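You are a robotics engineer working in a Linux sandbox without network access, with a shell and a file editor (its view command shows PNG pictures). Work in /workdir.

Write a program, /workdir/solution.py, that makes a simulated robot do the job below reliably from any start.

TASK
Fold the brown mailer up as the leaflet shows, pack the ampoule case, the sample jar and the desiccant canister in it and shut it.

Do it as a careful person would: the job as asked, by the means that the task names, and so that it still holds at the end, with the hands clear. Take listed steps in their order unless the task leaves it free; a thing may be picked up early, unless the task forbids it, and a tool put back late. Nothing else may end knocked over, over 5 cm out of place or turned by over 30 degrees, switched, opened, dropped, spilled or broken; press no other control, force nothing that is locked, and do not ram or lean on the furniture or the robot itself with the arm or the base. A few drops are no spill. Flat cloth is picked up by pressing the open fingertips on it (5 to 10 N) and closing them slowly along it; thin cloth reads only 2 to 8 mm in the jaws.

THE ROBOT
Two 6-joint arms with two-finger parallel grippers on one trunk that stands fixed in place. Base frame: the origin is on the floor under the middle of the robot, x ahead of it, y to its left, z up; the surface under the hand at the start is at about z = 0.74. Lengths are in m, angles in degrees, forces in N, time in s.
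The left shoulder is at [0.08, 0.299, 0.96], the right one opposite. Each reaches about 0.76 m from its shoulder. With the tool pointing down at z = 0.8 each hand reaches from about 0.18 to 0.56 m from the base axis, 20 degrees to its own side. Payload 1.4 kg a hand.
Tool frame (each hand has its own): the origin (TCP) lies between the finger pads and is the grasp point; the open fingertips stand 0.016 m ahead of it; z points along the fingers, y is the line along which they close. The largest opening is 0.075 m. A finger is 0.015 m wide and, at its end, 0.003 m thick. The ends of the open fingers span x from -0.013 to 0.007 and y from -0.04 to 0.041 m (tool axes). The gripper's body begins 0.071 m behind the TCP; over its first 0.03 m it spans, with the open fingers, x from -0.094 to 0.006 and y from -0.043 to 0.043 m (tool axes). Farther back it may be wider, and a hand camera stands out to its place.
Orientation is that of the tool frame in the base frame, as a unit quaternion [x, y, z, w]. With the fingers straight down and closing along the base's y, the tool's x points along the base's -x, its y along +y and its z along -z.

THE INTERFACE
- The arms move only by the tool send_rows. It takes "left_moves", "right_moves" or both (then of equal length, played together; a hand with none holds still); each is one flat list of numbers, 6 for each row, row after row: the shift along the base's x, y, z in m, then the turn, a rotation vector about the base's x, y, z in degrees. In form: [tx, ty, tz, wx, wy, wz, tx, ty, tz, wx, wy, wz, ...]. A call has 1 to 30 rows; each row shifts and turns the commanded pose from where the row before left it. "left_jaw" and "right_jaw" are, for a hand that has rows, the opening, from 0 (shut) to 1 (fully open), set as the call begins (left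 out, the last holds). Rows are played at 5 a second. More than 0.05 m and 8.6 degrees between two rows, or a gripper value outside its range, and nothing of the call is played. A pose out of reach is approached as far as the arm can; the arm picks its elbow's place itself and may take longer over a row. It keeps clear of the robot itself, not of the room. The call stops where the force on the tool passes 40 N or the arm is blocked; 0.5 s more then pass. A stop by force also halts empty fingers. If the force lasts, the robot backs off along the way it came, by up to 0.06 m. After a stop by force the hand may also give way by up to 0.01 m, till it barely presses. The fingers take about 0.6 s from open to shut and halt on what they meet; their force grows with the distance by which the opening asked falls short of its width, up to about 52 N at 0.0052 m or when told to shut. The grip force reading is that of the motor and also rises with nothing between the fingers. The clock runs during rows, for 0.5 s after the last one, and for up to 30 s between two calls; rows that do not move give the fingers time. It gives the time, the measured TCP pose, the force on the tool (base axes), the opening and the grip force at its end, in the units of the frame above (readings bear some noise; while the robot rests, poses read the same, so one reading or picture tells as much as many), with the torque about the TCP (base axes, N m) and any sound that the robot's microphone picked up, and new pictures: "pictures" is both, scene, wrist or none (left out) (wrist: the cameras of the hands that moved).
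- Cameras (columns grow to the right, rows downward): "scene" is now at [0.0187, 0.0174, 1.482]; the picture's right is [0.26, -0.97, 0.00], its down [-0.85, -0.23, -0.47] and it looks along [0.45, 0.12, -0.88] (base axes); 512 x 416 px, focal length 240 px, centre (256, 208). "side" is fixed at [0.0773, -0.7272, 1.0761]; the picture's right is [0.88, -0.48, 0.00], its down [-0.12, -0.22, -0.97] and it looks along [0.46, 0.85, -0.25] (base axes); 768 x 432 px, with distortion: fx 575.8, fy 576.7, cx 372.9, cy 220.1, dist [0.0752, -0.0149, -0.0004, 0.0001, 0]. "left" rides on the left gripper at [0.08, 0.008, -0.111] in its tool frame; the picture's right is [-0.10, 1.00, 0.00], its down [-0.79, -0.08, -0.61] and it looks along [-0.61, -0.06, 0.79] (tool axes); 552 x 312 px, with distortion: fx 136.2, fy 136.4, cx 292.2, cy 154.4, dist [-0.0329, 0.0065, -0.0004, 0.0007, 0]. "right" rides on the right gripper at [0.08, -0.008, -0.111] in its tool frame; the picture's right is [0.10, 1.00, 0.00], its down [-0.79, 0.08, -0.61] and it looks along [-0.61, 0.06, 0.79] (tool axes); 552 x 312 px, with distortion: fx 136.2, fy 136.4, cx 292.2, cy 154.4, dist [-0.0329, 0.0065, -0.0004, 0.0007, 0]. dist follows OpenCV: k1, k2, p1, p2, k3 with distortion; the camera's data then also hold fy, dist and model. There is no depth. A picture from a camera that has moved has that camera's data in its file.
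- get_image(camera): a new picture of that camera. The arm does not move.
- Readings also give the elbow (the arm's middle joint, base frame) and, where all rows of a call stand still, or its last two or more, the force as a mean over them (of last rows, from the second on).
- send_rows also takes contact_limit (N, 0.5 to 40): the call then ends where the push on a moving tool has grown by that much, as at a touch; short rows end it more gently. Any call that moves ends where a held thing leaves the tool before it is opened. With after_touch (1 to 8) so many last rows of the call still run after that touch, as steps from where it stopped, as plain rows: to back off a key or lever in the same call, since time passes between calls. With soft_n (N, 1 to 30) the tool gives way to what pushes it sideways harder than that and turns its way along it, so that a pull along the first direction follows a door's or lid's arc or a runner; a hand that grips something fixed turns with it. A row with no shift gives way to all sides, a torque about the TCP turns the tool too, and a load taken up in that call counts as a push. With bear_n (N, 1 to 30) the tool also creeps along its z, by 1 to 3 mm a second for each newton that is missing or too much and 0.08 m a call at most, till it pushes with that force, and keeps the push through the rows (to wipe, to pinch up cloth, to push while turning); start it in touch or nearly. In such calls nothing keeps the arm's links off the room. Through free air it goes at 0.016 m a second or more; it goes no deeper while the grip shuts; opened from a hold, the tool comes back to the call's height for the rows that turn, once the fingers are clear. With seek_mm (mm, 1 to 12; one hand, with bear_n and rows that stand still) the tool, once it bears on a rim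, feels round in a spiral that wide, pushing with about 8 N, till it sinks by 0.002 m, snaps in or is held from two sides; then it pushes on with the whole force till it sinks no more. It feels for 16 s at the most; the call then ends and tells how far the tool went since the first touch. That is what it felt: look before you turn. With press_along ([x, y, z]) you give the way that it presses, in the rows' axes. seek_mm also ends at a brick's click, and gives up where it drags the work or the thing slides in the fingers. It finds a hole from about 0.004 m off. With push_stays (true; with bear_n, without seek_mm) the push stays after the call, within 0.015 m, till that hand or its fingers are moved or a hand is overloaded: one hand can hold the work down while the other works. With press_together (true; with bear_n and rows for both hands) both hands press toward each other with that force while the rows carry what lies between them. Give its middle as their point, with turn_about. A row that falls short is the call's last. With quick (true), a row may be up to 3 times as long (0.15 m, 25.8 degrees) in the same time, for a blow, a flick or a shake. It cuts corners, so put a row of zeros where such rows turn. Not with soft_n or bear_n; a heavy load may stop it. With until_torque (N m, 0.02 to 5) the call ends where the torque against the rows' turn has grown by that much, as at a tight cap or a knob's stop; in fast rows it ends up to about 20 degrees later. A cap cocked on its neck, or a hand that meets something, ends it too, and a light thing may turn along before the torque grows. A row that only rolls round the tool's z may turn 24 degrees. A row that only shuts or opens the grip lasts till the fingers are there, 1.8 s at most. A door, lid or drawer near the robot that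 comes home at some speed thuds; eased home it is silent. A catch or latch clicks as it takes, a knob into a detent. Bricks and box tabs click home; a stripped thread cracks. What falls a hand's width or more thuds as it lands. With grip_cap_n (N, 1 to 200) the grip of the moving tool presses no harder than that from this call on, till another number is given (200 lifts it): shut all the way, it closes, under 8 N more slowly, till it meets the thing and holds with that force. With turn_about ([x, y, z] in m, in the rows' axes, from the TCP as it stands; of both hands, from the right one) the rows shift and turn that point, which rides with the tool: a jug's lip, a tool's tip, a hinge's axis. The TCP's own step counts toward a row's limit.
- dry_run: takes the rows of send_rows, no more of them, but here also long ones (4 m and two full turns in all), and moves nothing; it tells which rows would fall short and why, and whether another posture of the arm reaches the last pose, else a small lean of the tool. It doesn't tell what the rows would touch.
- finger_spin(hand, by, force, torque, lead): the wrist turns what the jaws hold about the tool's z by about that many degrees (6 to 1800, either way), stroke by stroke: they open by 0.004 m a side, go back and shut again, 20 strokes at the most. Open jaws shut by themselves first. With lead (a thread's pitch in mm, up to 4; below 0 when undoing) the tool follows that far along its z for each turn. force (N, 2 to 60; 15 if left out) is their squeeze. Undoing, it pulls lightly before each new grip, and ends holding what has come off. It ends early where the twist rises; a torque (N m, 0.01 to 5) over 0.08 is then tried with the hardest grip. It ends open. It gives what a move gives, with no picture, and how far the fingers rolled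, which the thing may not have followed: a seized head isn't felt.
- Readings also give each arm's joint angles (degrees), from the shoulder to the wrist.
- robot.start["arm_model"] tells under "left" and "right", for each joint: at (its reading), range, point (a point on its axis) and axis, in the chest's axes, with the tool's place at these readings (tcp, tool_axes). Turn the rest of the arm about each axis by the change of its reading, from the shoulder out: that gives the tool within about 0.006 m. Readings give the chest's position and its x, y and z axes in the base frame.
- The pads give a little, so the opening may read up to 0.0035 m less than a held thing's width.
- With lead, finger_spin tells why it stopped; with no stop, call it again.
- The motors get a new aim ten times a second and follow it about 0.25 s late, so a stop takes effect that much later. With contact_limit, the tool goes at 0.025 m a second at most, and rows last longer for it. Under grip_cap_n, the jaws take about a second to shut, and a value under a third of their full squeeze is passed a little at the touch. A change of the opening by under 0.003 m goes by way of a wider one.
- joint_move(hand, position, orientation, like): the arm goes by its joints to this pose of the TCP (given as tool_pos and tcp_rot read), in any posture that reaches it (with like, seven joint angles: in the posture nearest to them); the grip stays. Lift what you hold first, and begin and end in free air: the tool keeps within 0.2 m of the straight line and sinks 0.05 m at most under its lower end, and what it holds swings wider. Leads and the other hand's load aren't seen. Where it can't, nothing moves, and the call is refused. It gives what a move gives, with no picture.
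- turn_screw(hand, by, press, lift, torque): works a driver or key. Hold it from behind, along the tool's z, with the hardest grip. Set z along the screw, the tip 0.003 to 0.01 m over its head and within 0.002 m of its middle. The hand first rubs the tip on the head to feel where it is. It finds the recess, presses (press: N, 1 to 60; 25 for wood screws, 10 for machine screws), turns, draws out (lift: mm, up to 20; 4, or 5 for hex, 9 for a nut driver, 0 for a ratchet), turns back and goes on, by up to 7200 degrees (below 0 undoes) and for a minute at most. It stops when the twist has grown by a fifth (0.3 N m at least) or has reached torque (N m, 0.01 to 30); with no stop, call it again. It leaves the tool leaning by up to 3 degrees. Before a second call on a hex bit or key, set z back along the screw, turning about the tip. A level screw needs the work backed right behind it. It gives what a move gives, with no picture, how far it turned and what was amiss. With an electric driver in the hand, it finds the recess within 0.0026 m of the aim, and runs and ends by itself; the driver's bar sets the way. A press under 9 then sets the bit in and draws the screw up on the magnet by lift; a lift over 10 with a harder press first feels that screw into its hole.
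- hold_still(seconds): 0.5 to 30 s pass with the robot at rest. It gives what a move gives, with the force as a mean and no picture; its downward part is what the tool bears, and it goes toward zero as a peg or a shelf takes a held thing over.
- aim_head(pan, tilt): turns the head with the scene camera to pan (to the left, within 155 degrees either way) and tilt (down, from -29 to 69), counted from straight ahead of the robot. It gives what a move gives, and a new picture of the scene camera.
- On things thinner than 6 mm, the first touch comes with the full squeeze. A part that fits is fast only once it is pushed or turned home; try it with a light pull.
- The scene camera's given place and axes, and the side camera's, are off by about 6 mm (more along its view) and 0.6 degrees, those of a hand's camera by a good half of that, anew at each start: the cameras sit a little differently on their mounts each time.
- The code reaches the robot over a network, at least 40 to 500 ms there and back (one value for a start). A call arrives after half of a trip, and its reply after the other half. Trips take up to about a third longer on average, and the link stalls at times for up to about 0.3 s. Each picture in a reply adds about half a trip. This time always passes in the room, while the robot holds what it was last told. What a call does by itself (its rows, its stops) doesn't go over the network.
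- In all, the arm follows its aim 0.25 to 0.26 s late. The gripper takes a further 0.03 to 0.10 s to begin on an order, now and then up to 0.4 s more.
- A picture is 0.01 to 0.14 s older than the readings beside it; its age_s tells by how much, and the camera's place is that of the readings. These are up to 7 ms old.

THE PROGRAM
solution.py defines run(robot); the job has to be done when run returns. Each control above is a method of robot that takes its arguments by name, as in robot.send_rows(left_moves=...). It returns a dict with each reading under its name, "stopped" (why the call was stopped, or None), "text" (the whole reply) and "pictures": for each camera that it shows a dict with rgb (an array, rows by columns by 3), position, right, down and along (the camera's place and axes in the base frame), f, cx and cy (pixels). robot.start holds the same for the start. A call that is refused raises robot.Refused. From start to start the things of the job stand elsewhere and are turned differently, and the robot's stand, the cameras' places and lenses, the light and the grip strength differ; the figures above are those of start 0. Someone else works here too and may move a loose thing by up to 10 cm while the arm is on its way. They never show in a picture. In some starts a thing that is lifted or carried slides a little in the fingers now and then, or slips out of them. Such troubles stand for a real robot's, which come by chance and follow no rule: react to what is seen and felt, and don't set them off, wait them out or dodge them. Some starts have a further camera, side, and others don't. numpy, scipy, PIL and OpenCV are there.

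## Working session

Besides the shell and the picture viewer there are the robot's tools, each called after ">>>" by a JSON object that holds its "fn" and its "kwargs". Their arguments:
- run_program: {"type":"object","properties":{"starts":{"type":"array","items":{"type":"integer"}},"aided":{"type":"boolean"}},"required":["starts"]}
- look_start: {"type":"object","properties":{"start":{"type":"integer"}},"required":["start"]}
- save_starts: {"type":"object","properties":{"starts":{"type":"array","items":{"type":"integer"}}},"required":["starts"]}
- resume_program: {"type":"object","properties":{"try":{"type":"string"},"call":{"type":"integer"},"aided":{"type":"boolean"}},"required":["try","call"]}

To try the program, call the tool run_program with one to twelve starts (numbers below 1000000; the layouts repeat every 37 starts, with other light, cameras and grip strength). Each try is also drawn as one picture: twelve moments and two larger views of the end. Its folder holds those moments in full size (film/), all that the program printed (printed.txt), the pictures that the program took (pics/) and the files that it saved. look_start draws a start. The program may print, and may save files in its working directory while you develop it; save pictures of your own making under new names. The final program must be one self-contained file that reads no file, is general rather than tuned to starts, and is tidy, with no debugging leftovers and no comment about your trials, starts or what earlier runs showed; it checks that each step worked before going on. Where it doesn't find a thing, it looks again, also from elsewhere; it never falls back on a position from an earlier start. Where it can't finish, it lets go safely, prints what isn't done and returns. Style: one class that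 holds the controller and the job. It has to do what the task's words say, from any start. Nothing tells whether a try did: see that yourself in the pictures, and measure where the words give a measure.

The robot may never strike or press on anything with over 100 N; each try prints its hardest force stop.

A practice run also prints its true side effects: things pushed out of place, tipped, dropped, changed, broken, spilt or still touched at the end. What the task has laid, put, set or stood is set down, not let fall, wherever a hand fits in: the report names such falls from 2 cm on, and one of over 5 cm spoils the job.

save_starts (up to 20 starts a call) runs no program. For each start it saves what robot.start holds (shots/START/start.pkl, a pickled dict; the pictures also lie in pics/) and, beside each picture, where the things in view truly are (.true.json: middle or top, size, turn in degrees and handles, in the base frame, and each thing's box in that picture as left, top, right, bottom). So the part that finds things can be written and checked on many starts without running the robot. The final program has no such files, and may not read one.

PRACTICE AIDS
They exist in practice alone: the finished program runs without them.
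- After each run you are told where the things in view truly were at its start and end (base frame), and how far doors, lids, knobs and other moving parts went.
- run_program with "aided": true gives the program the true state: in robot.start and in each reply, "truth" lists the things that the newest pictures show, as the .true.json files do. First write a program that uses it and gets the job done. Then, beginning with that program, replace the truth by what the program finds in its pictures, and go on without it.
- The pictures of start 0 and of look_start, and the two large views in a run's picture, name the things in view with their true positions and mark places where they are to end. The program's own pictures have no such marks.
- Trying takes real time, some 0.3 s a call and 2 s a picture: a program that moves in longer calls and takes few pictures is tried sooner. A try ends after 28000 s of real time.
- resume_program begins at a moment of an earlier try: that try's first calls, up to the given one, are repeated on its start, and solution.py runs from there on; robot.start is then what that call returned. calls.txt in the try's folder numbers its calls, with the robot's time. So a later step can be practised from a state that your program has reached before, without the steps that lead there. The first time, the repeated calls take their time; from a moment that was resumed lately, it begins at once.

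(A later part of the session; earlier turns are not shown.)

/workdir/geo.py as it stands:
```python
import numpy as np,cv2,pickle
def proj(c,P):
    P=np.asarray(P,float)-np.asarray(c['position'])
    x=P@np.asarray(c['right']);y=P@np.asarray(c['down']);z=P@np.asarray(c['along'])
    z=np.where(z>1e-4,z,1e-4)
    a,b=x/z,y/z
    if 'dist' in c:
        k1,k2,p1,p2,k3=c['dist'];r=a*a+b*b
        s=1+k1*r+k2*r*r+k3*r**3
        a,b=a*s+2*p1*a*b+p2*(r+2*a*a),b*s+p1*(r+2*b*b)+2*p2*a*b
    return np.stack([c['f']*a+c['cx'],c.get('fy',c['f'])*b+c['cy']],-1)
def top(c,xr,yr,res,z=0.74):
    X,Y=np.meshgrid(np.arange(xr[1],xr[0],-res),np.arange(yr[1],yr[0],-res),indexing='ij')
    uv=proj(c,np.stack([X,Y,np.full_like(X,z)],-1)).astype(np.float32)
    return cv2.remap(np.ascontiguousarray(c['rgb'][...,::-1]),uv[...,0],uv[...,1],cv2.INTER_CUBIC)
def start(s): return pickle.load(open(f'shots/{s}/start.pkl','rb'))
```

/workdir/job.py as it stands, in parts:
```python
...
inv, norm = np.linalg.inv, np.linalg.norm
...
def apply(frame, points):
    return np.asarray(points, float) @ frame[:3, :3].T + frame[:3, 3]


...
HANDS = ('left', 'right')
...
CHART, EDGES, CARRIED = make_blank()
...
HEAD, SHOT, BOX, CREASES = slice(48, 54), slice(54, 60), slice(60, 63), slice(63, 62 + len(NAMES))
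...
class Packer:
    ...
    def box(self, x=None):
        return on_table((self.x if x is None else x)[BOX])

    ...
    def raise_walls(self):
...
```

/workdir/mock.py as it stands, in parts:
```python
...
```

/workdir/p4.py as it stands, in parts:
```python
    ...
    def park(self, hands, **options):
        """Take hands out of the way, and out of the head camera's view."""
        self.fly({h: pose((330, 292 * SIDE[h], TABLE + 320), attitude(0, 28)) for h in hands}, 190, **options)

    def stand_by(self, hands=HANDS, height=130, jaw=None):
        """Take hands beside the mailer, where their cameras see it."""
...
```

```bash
        self.pinch(['right'])
        self.go('right', [grasp(*angles) for angles in np.linspace(start, (-20, 104), 8)[1:]], 15, braced=True, rest=5)
        self.go('right', [grasp(*angles) for angles in np.linspace((-20, 104), (10, 56), 5)[1:]], 15, braced=True)
        self.grip(['right'], 50, 2)
        self.go('right', [grasp(14, 54, 75)])
        self.expect({'lid': 20, 'tuck': 54})

    def tuck_in(self):
        """Squeeze the tuck against the wings, lead it in behind the front wall and press the lid shut."""
        def leaning(lean):
            return rot((lean, 0, 0)) @ attitude(180, 32)

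        def on_tuck(lid, tuck, lean, gap, extra=None, down=0):
            flap, cover = (self.frame(name, {'lid': lid, 'tuck': tuck}) for name in ('tuck', 'lid'))
            point = apply(flap, (10, 251.8, 0))
            to_hinge = apply(cover, (10, 112.2, 1.5)) - point
            to_hinge /= norm(to_hinge)
            push = 0 if extra is None else 5 * ramp(tuck, 50, 100) / (to_hinge @ flap[:3, 2]) + extra
            return point + rot((lean, 0, 0))[:, 1] * gap / 2, leaning(lean), push * to_hinge + down * cover[:3, 2]

        def on_lid(lid, lean, gap, push):
            cover = self.frame('lid', {'lid': lid})
            return apply(cover, (10, 181.8, 0)) - rot((lean, 0, 0))[:, 1] * gap / 2, leaning(lean), push * cover[:3, 2]

        self.hold_rim()
        lid, tuck = self.crease('lid'), self.crease('tuck')
        point, matrix, _ = on_tuck(lid, tuck, 8, 56)
        self.hop('right', point + (0, 0, 14), matrix, 185, jaw=56)
        self.go('right', [(point, matrix)] + [on_tuck(a, b, 8, 56, 0.5) for a, b in
                                              np.linspace((lid, tuck), (max(lid, 36), 112), 5)[1:]], 8, braced=True)
        self.go('right', [on_tuck(40, 112, 8, 44, 1)], 6, jaw=44, braced=True)
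        self.grip(['right'], 0, 7, grip_cap_n=8)
        gap = self.gap('right')
        if gap < 20:
            raise RuntimeError('the fingers slipped off the tuck')
        self.go('right', [on_tuck(45, 114, 12, gap), on_tuck(55, 114, 22, gap, down=1), on_tuck(68, 114, 34, gap, down=2)],
                8, braced=True)
        gap += 6
        self.go('right', [on_lid(70, 28, gap, 3)], 8, jaw=gap, grip_cap_n=200, braced=True)
        self.go('right', [on_lid(74, 16, gap, 3.5), on_lid(80, 6, gap, 4)], 8, braced=True)
        self.go('right', [on_lid(87, -3, gap, 5), on_lid(87, -3, gap, 9)], 6, braced=True, rest=20)
        self.release(['right'], 70)
        self.expect({'lid': 91, 'tuck': 88})

    def shut_lid(self):
        def step():
            if self.crease('tuck') > 35:
                self.tuck_in()
            elif self.crease('lid') > 10:
                self.fold_tuck()
            else:
                self.lower_lid()

        def check():
            if self.crease('lid') > 80:
                self.release(['left'])
            self.stand_by([h for h in HANDS if not self.aim[h][1].any()], 190)
            self.inspect({'lid': (-70, 97), 'tuck': (-10, 110), 'back': (75, 100)},
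                         ({}, {'lid': 50, 'tuck': 60}, {'lid': 50, 'tuck': 0}))

        self.until('shutting the lid', lambda: self.crease('lid') + self.crease('back') > 174 and self.crease('tuck') > 70,
                   step, check, 7)

    # ------------------------------------------------------------ the job

    def stages(self):
        return [('finding the things', self.survey),
                ('clearing the bench', self.clear_bench),
                ('laying out the blank', self.lay_out),
                ('raising the front and back walls', self.raise_walls),
                ('turning the mailer', lambda: self.bring(self.places[1], 12, 4)),
                ('folding in the ears and locking the sides', lambda: self.close_sides(self.places[1])),
                ('packing the things', self.pack),
                ('folding the wings', self.fold_wings),
                ('shutting the lid', self.shut_lid)]

    def work(self):
        stages = self.stages()
        try:
            while stages:
                stages[0][1]()
                stages.pop(0)
            print('The mailer is folded, packed and shut.')
        except (RuntimeError, self.robot.Refused) as trouble:
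            print(f'Gave up: {trouble}. Not done: {", ".join(name for name, _ in stages)}.')
        try:
            if stages:
                self.let_go()
            self.park(HANDS)
        except (RuntimeError, self.robot.Refused) as trouble:
            print(f'The hands could not be taken clear: {trouble}.')


def run(robot):
    Packer(robot).work()
E
sh mk.sh
cat > mock.py <<'E'
import sys,pickle,numpy as np,kin,job
from job import *
from geo import start
np.set_printoptions(precision=1,suppress=True,linewidth=200)
def short(n): w=n.split(); return n if len(w)==1 else w[0][0].upper()+(''.join(a[0] for a in w[1:]) if len(w)>2 else w[1][:3])
def clear(S,frames):
    o={}
    for k,(n,v) in enumerate(PANELS.items()):
        Q=apply(inv(frames[k]),S[:,:3]); P=np.array(v[3],float); E=np.roll(P,-1,0)-P
        d=Q[:,None,:2]-P; t=np.clip((d*E).sum(2)/(E*E).sum(1),0,1); e=norm(d-t[...,None]*E,axis=2).min(1)
        e[panel_at(Q)==k]=0
        o[short(n)]=(np.hypot(e,Q[:,2]-1.5)-1.5-S[:,3]).min()
    return o
def body(h,tip,gap):
    M=tip@inv(TIP); M[:3,3]/=1e3; return kin.body(h,M,gap/1e3)
def caller():
    f=sys._getframe(2)
    while f.f_code.co_name in('go','both','hop','fly','move','<lambda>','press','release','bend','park','stand_by','look','grip','pinch') : f=f.f_back
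    return '%s:%d'%(f.f_code.co_name,f.f_lineno)
class Rob:
    Refused=KeyError
    def __init__(s,st): s.start=st
    def __getattr__(s,n): return lambda **k:s.start
class Mock(Packer):
    t=0; card=False; verbose=True; skip=1
    def __init__(s,st=36):
        super().__init__(Rob(start(st))); s.worst={}; s.pts=[]; s.cm=dict(s.sent)
    def move(s,paths,step=35,jaws=(),rest=0,braced=False,**o):
        s.jaw.update(jaws); w={}; where=caller(); flying=sys._getframe(1).f_code.co_name=='fly'
        R={h:s.route(h,p,step) for h,p in paths.items()}; n=max(map(len,R.values())); s.t+=0.2*(n+rest)+0.8
        def lo(k,v): w[k]=min(w.get(k,1e9),v)
        for i in list(range(0,n-1,s.skip))+[n-1]:
            for h in R: s.aim[h]=R[h][min(i,len(R[h])-1)]
            B={h:body(h,s.aim[h][0],s.jaw[h]) for h in HANDS}; lo('arms',kin.dist(B['left'][0],B['right'][0])*1e3)
            for h in R:
                s.cm[h]=s.command(h,*s.aim[h])
                if braced: b=OTHER[h]; s.cm[b]=s.command(b,s.aim[b][0],s.aim[b][1]-s.aim[h][1]*(.5,.5,0))
            C={h:body(h,s.cm[h]@TIP,s.jaw[h])[0] for h in HANDS}; lo('cmd',kin.dist(C['left'],C['right'])*1e3)
            for h in R:
                S,q,m=B[h]; qc=s.angles[h]; lo(h[0]+'reach',min(m*1e3,inverse(h,forward(h,qc)[0])[1])); lo(h[0]+'lim',np.minimum(qc-LOWEST,HIGHEST-qc).min()); lo(h[0]+'plate',min(kin.plate(S),kin.plate(C[h]))*1e3)
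                S=S*1e3; far=norm(S[:,:3]-s.aim[h][0][:3,3],axis=1)>75; lo(h[0]+'table',(S[far,2]-S[far,3]-740).min()); s.pts.append(S[:-7])
                if s.card and (flying or s.card=='all'):
                    for k,v in clear(S,panel_frames(s.box(),s.x[CREASES])).items():
                        if v<6: lo(h[0]+':'+k,v)
        for k,v in w.items(): s.worst[k]=min(s.worst.get(k,(1e9,)),(v,where))
        t=' '.join('%s=%.0f'%kv for kv in w.items() if kv[1]<(30 if kv[0]=='arms' else 6 if 'lim' in kv[0] else 12))
        if t and s.verbose: print(where,t)
    def grip(s,hands,gap,rows=3,**o): s.jaw.update(dict.fromkeys(hands,gap)); s.t+=.2*rows+.8; s.clicks+=o.get('grip_cap_n')==9
    def pinch(s,hands): s.grip(hands,0)
    def gap(s,h): return 38
    def wait(s,t): s.t+=t
    def inspect(s,*a,**k): s.t+=3
    def felt(s,h,n,a): return a+12*(a==147)
    def lock_side(s,h): super().lock_side(h); s.locked.add(h)
    def effort(s,h): return s.aim[h][1]@s.box()[:3,:3]
    def tip(s,h): return s.aim[h][0] if h in s.aim else Packer.tip(s,h)
def phaseA(P,A): P.x[BOX]=A; P.park(HANDS); P.stand_by(); P.raise_walls()
def startB(P,B):
    P.x[BOX]=B; P.expect({'front':94,'back':91,'lid':-46,**{f'{h} {w} ear':-44 for h in HANDS for w in('front','back')}}); P.park(HANDS); P.stand_by(); P.worst={}
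def phaseB(P,B): P.close_sides(np.array(B,float)); P.fold_wings(); P.shut_lid()
if __name__=='__main__':
    P=Mock(); P.card=True; B=(405,70,-90)
    phaseA(P,(410,98,180)); print(P.t); P.bring(np.array(B),12,4); print(P.t); phaseB(P,B); print(P.t)
E
time python mock.py
```

```text
overfold:995 cmd=10
overfold:995 arms=30
overfold:997 arms=24 cmd=10
overfold:999 arms=22
overfold:1005 arms=25
132.00000000000006
carry:1077 llim=6
carry:1081 llim=6
until:892 llim=6
159.2000000000001
fold_ear:1119 rplate=10
fold_ear:1119 lplate=11
633.8000000000005
real	0m52.627s
user	0m50.998s
sys	0m0.353s
```

```bash
cd /workdir; cat > t2.py <<'E'
from mock import *
import sys
def show(p,P): print(p,' '.join('%s=%.0f@%s'%(k,v[0],v[1].split(':')[0][:9]) for k,v in P.worst.items() if v[0]<(20 if k=='arms' else 4 if 'lim' in k else 8)),flush=True)
if sys.argv[1]=='A':
  for A in [(x,98,180) for x in(360,380,395,430,450,470)]+[(410,y,180) for y in(-20,20,60,140,180)]+[(410,70,a) for a in(150,165,195,210)]+[(450,y,a) for y in(0,50) for a in(150,165,180,195)]:
    P=Mock(); P.verbose=False; P.skip=4; phaseA(P,A); show(A,P)
else:
  for B in [(x,30,-90) for x in(380,395,410,430,450)]+[(410,y,-90) for y in(-70,-30,0,70,110)]+[(410,30,a) for a in(-115,-102,-78,-65)]+[(445,y,a) for y in(-50,0) for a in(-90,-105,-120)]:
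    P=Mock(); P.verbose=False; P.skip=4; startB(P,B); phaseB(P,B); show(B,P)
E
export OMP_NUM_THREADS=1 OPENBLAS_NUM_THREADS=1; (python t2.py A > v/A.txt &  python t2.py B > v/B.txt; wait); cat v/A.txt v/B.txt
```

```text
(360, 98, 180) 
(380, 98, 180) 
(395, 98, 180) 
(430, 98, 180) 
(450, 98, 180) cmd=7@overfold
(470, 98, 180) cmd=5@overfold
(410, -20, 180) 
(410, 20, 180) 
(410, 60, 180) 
(410, 140, 180) 
(410, 180, 180) 
(410, 70, 150) cmd=-0@overfold lreach=-4@fold_fron llim=-17@fold_fron rlim=2@under_lid rplate=-18@crease_fr
(410, 70, 165) cmd=6@overfold
(410, 70, 195) rlim=-2@look_at_b
(410, 70, 210) cmd=3@overfold lplate=4@fold_fron rreach=-90@look_at_b rlim=-21@under_lid
(450, 0, 150) cmd=-5@overfold lreach=-41@fold_fron llim=-12@fold_fron rplate=-18@fold_back
(450, 0, 165) cmd=-1@overfold
(450, 0, 180) cmd=5@overfold
(450, 0, 195) rreach=-38@look_at_b rlim=-19@under_lid
(450, 50, 150) cmd=-6@overfold lreach=-42@fold_fron llim=-16@fold_fron rplate=-18@fold_back
(450, 50, 165) cmd=0@overfold
(450, 50, 180) cmd=6@overfold
(450, 50, 195) rreach=-23@look_at_b rlim=-14@look_at_b
(380, 30, -90) lplate=-10@fold_ear rlim=2@fold_tuck rplate=-11@fold_ear
(395, 30, -90) lplate=2@fold_ear rplate=2@fold_ear
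(410, 30, -90) 
(430, 30, -90) 
(450, 30, -90) 
(410, -70, -90) rlim=-5@fold_tuck
(410, -30, -90) rlim=-1@fold_tuck
(410, 0, -90) rlim=2@fold_tuck
(410, 70, -90) 
(410, 110, -90) 
(410, 30, -115) lreach=-74@pinch_win llim=-19@pinch_win rplate=-13@fold_ear
(410, 30, -102) rplate=-9@fold_ear
(410, 30, -78) lplate=-9@fold_ear rreach=-22@lower_lid
(410, 30, -65) llim=3@crease_si lplate=-13@fold_ear rreach=-120@lower_lid rlim=-2@pinch_win
(445, -50, -90) rreach=2@lower_lid rlim=3@fold_tuck
(445, -50, -105) lreach=1@pinch_win rlim=2@fold_tuck
(445, -50, -120) lreach=-127@pinch_win llim=-8@pinch_win rplate=1@fold_ear
(445, 0, -90) 
(445, 0, -105) lreach=-22@pinch_win
(445, 0, -120) lreach=-135@pinch_win llim=-21@pinch_win rplate=1@fold_ear
```

```bash
cd /workdir; cat > t2.py <<'E'
from mock import *
def env(P,title):
    S=np.vstack(P.pts); S[:,:3]=apply(inv(P.box()),S[:,:3]); im=np.full((300,330),255,np.uint8); low=S[:,2]-S[:,3]
    for top,c in((400,220),(200,170),(110,110),(35,0)):
        for p in S[low<top]: cv2.circle(im,(int(165-p[0]/4),int(150+p[1]/4)),int(p[3]/4),c,-1)
    im=cv2.cvtColor(im,cv2.COLOR_GRAY2BGR)
    for e in EDGES: im[int(150+e[2]/4),int(165-e[1]/4)]=(0,0,255)
    for k in range(-600,601,100):
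        im[np.clip(150+k//4,0,299),::5]=(255,0,0); im[::5,165+k//4]=(255,0,0)
    return cv2.resize(im,None,fx=2,fy=2,interpolation=cv2.INTER_NEAREST)
P=Mock(); P.verbose=False; P.skip=4; P.x[BOX]=410,90,180; P.park(HANDS); P.stand_by(); P.pts=[]; P.raise_walls(); a=env(P,'A')
P=Mock(); P.verbose=False; P.skip=4; B=(422,55,-90); startB(P,B); P.pts=[]; phaseB(P,B); b=env(P,'B')
cv2.imwrite('v/a.png',np.hstack([a,b]))
E
python t2.py
```

```text
(no output)
```

View /workdir/v/a.png

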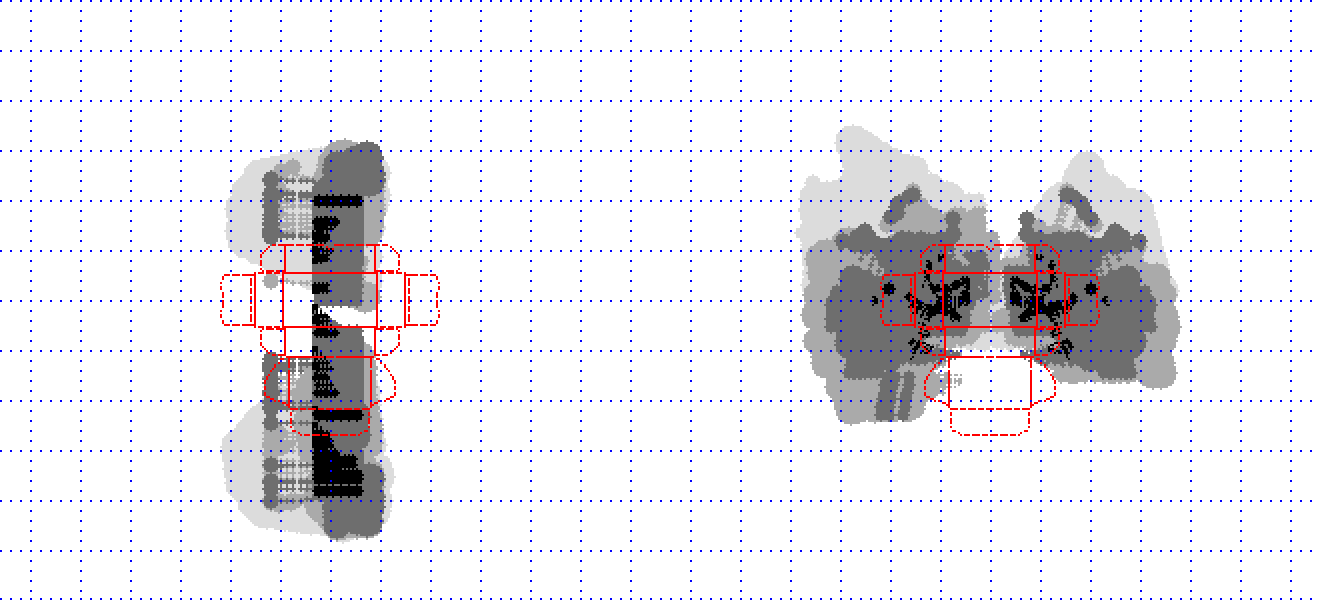

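```bash
cd /workdir; ls; wc -l p?.py; cat p0.py
```

```text
__pycache__
box.py
cal.pkl
col.py
core.py
dev.py
ears.py
exp.py
expA.py
fit0.py
geo.py
id1.py
id2.py
id3.py
job.py
kin.py
lab.py
mk.sh
mock.py
mont.py
mont2.py
old
out.txt
p0.py
p1.py
p2.py
p3.py
p4.py
p5.py
p6.py
pics
plot.py
runs
s1.pkl
s2.pkl
s3.pkl
s4.pkl
shots
solution.py
st
start0
steps.py
t1.py
t2.py
t3.py
t4.py
t5.py
t6.py
t7.py
t8.py
t9.py
tr.py
v
  280 p0.py
  242 p1.py
  106 p2.py
   79 p3.py
  232 p4.py
    0 p5.py
  505 p6.py
 1444 total
"""Fold a roll-end mailer, pack it and shut it.  Lengths are in mm, angles in degrees, forces in N."""
import re

import cv2
import numpy as np
from scipy.ndimage import map_coordinates
from scipy.spatial.distance import cdist
from scipy.spatial.transform import Rotation

inv, norm = np.linalg.inv, np.linalg.norm
TABLE = 740.0
FREE = np.zeros(3)                                            # no force

# ---------------------------------------------------------------- geometry


def rot(vector):
    return cv2.Rodrigues(np.radians(np.asarray(vector, float)))[0]


def rotvec(matrix):
    return Rotation.from_matrix(matrix[:3, :3]).as_rotvec(degrees=True)


def pose(position=(0, 0, 0), matrix=np.eye(3)):
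    out = np.eye(4)
    out[:3, :3], out[:3, 3] = matrix, position
    return out


def nudge(six):
    return pose(six[:3], rot(six[3:]))


def about(point, vector):
    matrix = rot(vector)
    return pose(point - matrix @ point, matrix)


def apply(frame, points):
    return np.asarray(points, float) @ frame[:3, :3].T + frame[:3, 3]


def shifted(frame, shift):
    return pose(frame[:3, 3] + shift, frame[:3, :3])


def on_table(place):
    """The frame at (x, y, yaw)."""
    return pose((place[0], place[1], TABLE), rot((0, 0, place[2])))


def way(frame, force=(0, 0, 0)):
    """A frame as a waypoint."""
    return frame[:3, 3], frame[:3, :3], force


def blend(a, b, t):
    return pose(a[:3, 3] + t * (b[:3, 3] - a[:3, 3]), rot(t * rotvec(b @ inv(a))) @ a[:3, :3])


def wrap(angle):
    return (angle + 180) % 360 - 180


def cosd(angle):
    return np.cos(np.radians(angle))


def sind(angle):
    return np.sin(np.radians(angle))


def atand(y, x):
    return np.degrees(np.arctan2(y, x))


def ramp(value, low, high):
    return np.clip((value - low) / (high - low), 0, 1)


def attitude(heading, pitch=0, lean=0):
    """Hand whose camera looks along heading; pitch swings its tip ahead, lean swings it to the left."""
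    return rot((0, 0, heading)) @ rot((lean, 0, 0)) @ rot((0, 180 - pitch, 0))


def project(picture, points):
    """Pixels of points given in the camera's frame."""
    depth = np.maximum(points[..., 2], 1e-3)
    a, b = points[..., 0] / depth, points[..., 1] / depth
    if 'dist' in picture:
        k1, k2, p1, p2, k3 = picture['dist']
        r = np.minimum(a * a + b * b, 8)
        s = 1 + r * (k1 + r * (k2 + r * k3))
        a, b = a * s + 2 * p1 * a * b + p2 * (r + 2 * a * a), b * s + p1 * (r + 2 * b * b) + 2 * p2 * a * b
    return np.stack([picture['f'] * a + picture['cx'], picture.get('fy', picture['f']) * b + picture['cy']], -1)


def sample(image, pixels, outside=np.nan):
    return map_coordinates(image, [pixels[..., 1], pixels[..., 0]], order=1, cval=outside)


# ---------------------------------------------------------------- the arms

HANDS = ('left', 'right')
SIDE, OTHER = {'left': 1, 'right': -1}, {'left': 'right', 'right': 'left'}
TIP = pose((1, -0.7, 16))                                     # middle of the fingertips in the tool frame
UPPER, FORE, FORE_BEND = 264.0, np.hypot(245, 60), atand(60, 245)
STIFFNESS = np.radians([80, 70, 80, 16, 16, 10]) * 1000       # N mm per degree
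FRICTION = np.array([0.3, 0.72, 0.52, 0.48, 0.52, 0.45])      # degrees by which each joint trails
FLEX = 0.09                                                   # give of the links, as a share of the joints'
LOWEST, HIGHEST = np.array([-148, -88, 2, -88, 2, -118]), np.array([173, 118, 175, 88, 178, 118])
# A finger's outline as its camera sees it: height along the tool, thickness, slanted edge.
FINGER = np.array([[12, 6, 0, -6, -12, -20, -28, -36, -44],
                   [3.22, 4.19, 5.25, 6.31, 7.55, 10.74, 14.08, 17.43, 20.77],
                   [-7.28, -12.69, -17.86, -21.71, -25.56, -30.65, -35.86, -41.87, -47.39]]).T
# Points on the outline of the shut fingers, from their tips.
SHUT = np.array([(x, s * np.interp(-z, -FINGER[:, 0], FINGER[:, 1]), z - 16) for z in range(16, -45, -2) for s in (1, -1)
                 for x in (5, np.interp(-z, -FINGER[:, 0], FINGER[:, 2]) - 1)])


def forward(hand, angles):
    """Tool pose, and a point on and the direction of each joint's axis."""
    s = SIDE[hand]
    points = np.array([[60, 300 * s, 920], [80, 300 * s, 960], [80, 300 * s, 1224], [325, 300 * s, 1284],
                       [399, 300 * s, 1284], [399, 300 * s, 1284]], float)
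    axes = np.array([[0, 0, -s], [0, 1, 0], [0, 1, 0], [0, 1, 0], [0, 0, s], [-s, 0, 0]], float)
    frame = np.eye(4)
    for i, angle in enumerate(angles - np.array([0, 0, 90, 0, 90, 0])):
        step = about(points[i], axes[i] * angle)
        points[i], axes[i] = apply(frame, points[i]), frame[:3, :3] @ axes[i]
        frame = frame @ step
    return frame @ pose((565.4, 300 * s, 1240), rot((0, 90, 0))), points, axes


def inverse(hand, tool):
    """Joint angles for a tool pose, and how much reach is left."""
    s, x, z = SIDE[hand], tool[:3, 0], tool[:3, 2]
    wrist = tool[:3, 3] - 166.4 * z - 44 * x - (60, 300 * s, 960)
    azimuth = atand(wrist[1], wrist[0])
    out, across = np.array([cosd(azimuth), sind(azimuth), 0]), np.array([-sind(azimuth), cosd(azimuth), 0])
    link = z - across * (z @ across)
    link /= norm(link)
    down = np.cross(across, link)
    r, h = (wrist - 74 * link) @ out - 20, (wrist - 74 * link)[2]
    span = min(np.hypot(r, h), UPPER + FORE - 4)
    rise = atand(h, r) + np.degrees(np.arccos(np.clip((UPPER ** 2 + span ** 2 - FORE ** 2) / (2 * UPPER * span), -1, 1)))
    q2 = 90 - rise
    q3 = 90 + FORE_BEND - q2 - atand(h - UPPER * sind(rise), r - UPPER * cosd(rise))
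    q4 = wrap(90 - atand(link[2], link @ out) - q2 - q3)
    q5 = 90 + s * np.degrees(np.arcsin(z @ across))
    q6 = -s * atand(np.cross(down, x) @ z, down @ x)
    return np.array([-s * azimuth, q2, q3, q4, q5, q6]), UPPER + FORE - np.hypot(r, h)


def arm_spheres(hand, angles, gap=0):
    """Centres and radii of spheres that cover the hand and the arm."""
    def chain(a, b, count):
        return list(np.linspace(a, b, count))

    tool, joints, _ = forward(hand, angles)
    parts = chain((-44, 0, -112, 35), (-44, 0, -200, 35), 4) + chain((0, 0, -125, 10), (60, 8 * SIDE[hand], -122, 10), 4)
    for s in (1, -1):
        parts += chain((0, s * (gap / 2 + 1), 10, 7), (-22, s * (gap / 2 + 8), -52, 24), 5)
        parts += chain((-14, 26 * s, -88, 22), (-76, 26 * s, -88, 22), 3)
    parts = np.array(parts + [(88, 8 * SIDE[hand], -121, 20)])
    parts[:, :3] = apply(tool, parts[:, :3])
    links = chain(joints[4], joints[3], 3) + chain(joints[3], joints[2], 6) + chain(joints[2], joints[1], 6)
    return np.vstack([parts, np.c_[links, [40] * len(links)]])


def apart(a, b):
    """The room between two sets of spheres."""
    return (cdist(a[:, :3], b[:, :3]) - a[:, 3:] - b[:, 3]).min()


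# The plate on which the arms stand.
PLATE_MIDDLE, PLATE_HALF = np.array([45, 0, 817]), np.array([122, 425, 30])

# ---------------------------------------------------------------- the mailer
# Its frame: origin under the middle of the floor, u along its length, v toward the lid, z up.

CARD = 3.0
SPRING = 1.15                                                 # N mm that each mm of a crease bears


def make_panels():
    """name: (parent, point on its crease, crease direction, anticlockwise outline) in the flat blank."""
    def both(half):
        return half + [(-u, v) for u, v in half[::-1] if u]

    panels = {'floor': (None, None, None, both([(93.3, -54), (93.3, 54)])),
              'front': ('floor', (0, -54), (-1, 0), both([(0, -101.5), (7, -104.4), (10, -111.3), (90, -111.3), (90, -54)])),
              'back': ('floor', (0, 54), (1, 0), both([(90, 54), (90, 112.2)])),
              'lid': ('back', (0, 112.2), (1, 0), both([(82, 112.2), (82, 216.8)])),
              'tuck': ('lid', (0, 216.8), (1, 0), both([(77, 216.8), (77, 250), (72, 262.5), (59, 268)]))}
    ear = [(90, 56.5), (135, 57), (138, 60), (138, 94), (118, 108.5), (90, 109.5)]
    wing = [(82, 113), (96, 118), (110, 130), (121, 146), (130, 165), (130, 193), (82, 209)]
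    inner = [(158, -51), (213.5, -48.5), (213.5, -38), (216.5, -36), (216.5, -20), (213.5, -18)]
    for hand, s in (('left', -1), ('right', 1)):
        for name, parent, outline in (
                ('front ear', 'front', [(u, -v) for u, v in ear[:1] + ear[:0:-1]]), ('back ear', 'back', ear),
                ('wing', 'lid', wing), ('outer', 'floor', [(93.3, -56), (151.3, -54.5), (151.3, 54.5), (93.3, 56)]),
                ('rim', hand + ' outer', [(151.3, -51.5), (158, -51), (158, 51), (151.3, 51.5)]),
                ('inner', hand + ' rim', inner + [(u, -v) for u, v in inner[::-1]])):
            panels[hand + ' ' + name] = (parent, (s * outline[0][0], 0), (0, -s), [(s * u, v) for u, v in outline[::s]])
    return panels


PANELS = make_panels()
NAMES = list(PANELS)


def radius_of(name, points):
    """How far points of the flat blank lie from a panel's crease."""
    _, point, (a, b), _ = PANELS[name]
    return (np.asarray(points) - point) @ (-b, a)


LENGTH = {name: np.ptp(np.array(outline)[abs(radius_of(name, outline)) < 0.1] @ axis)
          for name, (parent, _, axis, outline) in PANELS.items() if parent}


def make_blank():
    """A map of which panel lies where, points along the panels' edges, and which creases carry which panel."""
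    chart = np.full((800, 900), -1, np.int16)
    edges, carried = [], np.eye(len(NAMES), dtype=bool)
    for k, (parent, _, _, outline) in enumerate(PANELS.values()):
        outline = np.array(outline, float)
        cv2.fillPoly(chart, [np.round((outline + (225, 120)) * 2).astype(np.int32)], k)
        if parent:
            carried[k] |= carried[NAMES.index(parent)]
        for a, b in zip(outline, np.roll(outline, -1, 0)):
            length = norm(b - a)
            along = (b - a) / length
            edges += [[k, *(a + t * along), along[1], -along[0]]
                      for t in np.linspace(2.5, length - 2.5, max(int(length / 5), 1)) if length > 6]
    return chart, np.array(edges), carried


CHART, EDGES, CARRIED = make_blank()
CORNERS = np.array([(u, v, CARD / 2, 1) for _, _, _, outline in PANELS.values() for u, v in outline])
CORNER_PANEL = np.array([k for k, (_, _, _, outline) in enumerate(PANELS.values()) for _ in outline])


def panel_frames(box, angles):
    """Where each panel's part of the flat blank has gone."""
    frames = [box]
    for (parent, point, axis, _), angle in zip(list(PANELS.values())[1:], angles):
        frames.append(frames[NAMES.index(parent)] @ about(np.r_[point, CARD / 2], np.r_[axis, 0] * angle))
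    return np.array(frames)


def panel_at(points):
    """The number of the panel at each of these points of the flat blank, or -1."""
    cell = np.clip(np.round((points[..., :2] + (225, 120)) * 2), 0, (899, 799)).astype(int)
    return CHART[cell[..., 1], cell[..., 0]]


def hinge_at(point, outward, rising=(0, 0, 1)):
    """A frame on a crease: x runs out along the unfolded panel, y the way it is folded."""
    return pose(point, np.array([outward, rising, np.cross(outward, rising)], float).T)


def around(hinge, angle, radius, matrix, back=0, push=0, grip=0):
    """A waypoint behind a panel at that angle, pushing it on, and toward its crease with grip."""
    frame = hinge @ pose(matrix=rot((0, 0, angle)))
    return apply(frame, (radius, -back, 0)), matrix, frame[:3, :3] @ (-grip, push, 0)


def first_hit(frames, eye, points):
    """For rays from the eye through points: where they first meet card, as a share of the way to the point."""
    best = np.full(len(points), np.inf)
    for k, frame in enumerate(inv(frames)):
        a, ray = apply(frame, eye), (points - eye) @ frame[:3, :3].T
        t = (CARD / 2 - a[2]) / np.where(abs(ray[:, 2]) < 1e-6, 1e-6, ray[:, 2])
        best = np.where((panel_at(a + t[:, None] * ray) == k) & (t > 0), np.minimum(best, t), best)
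    return best
```

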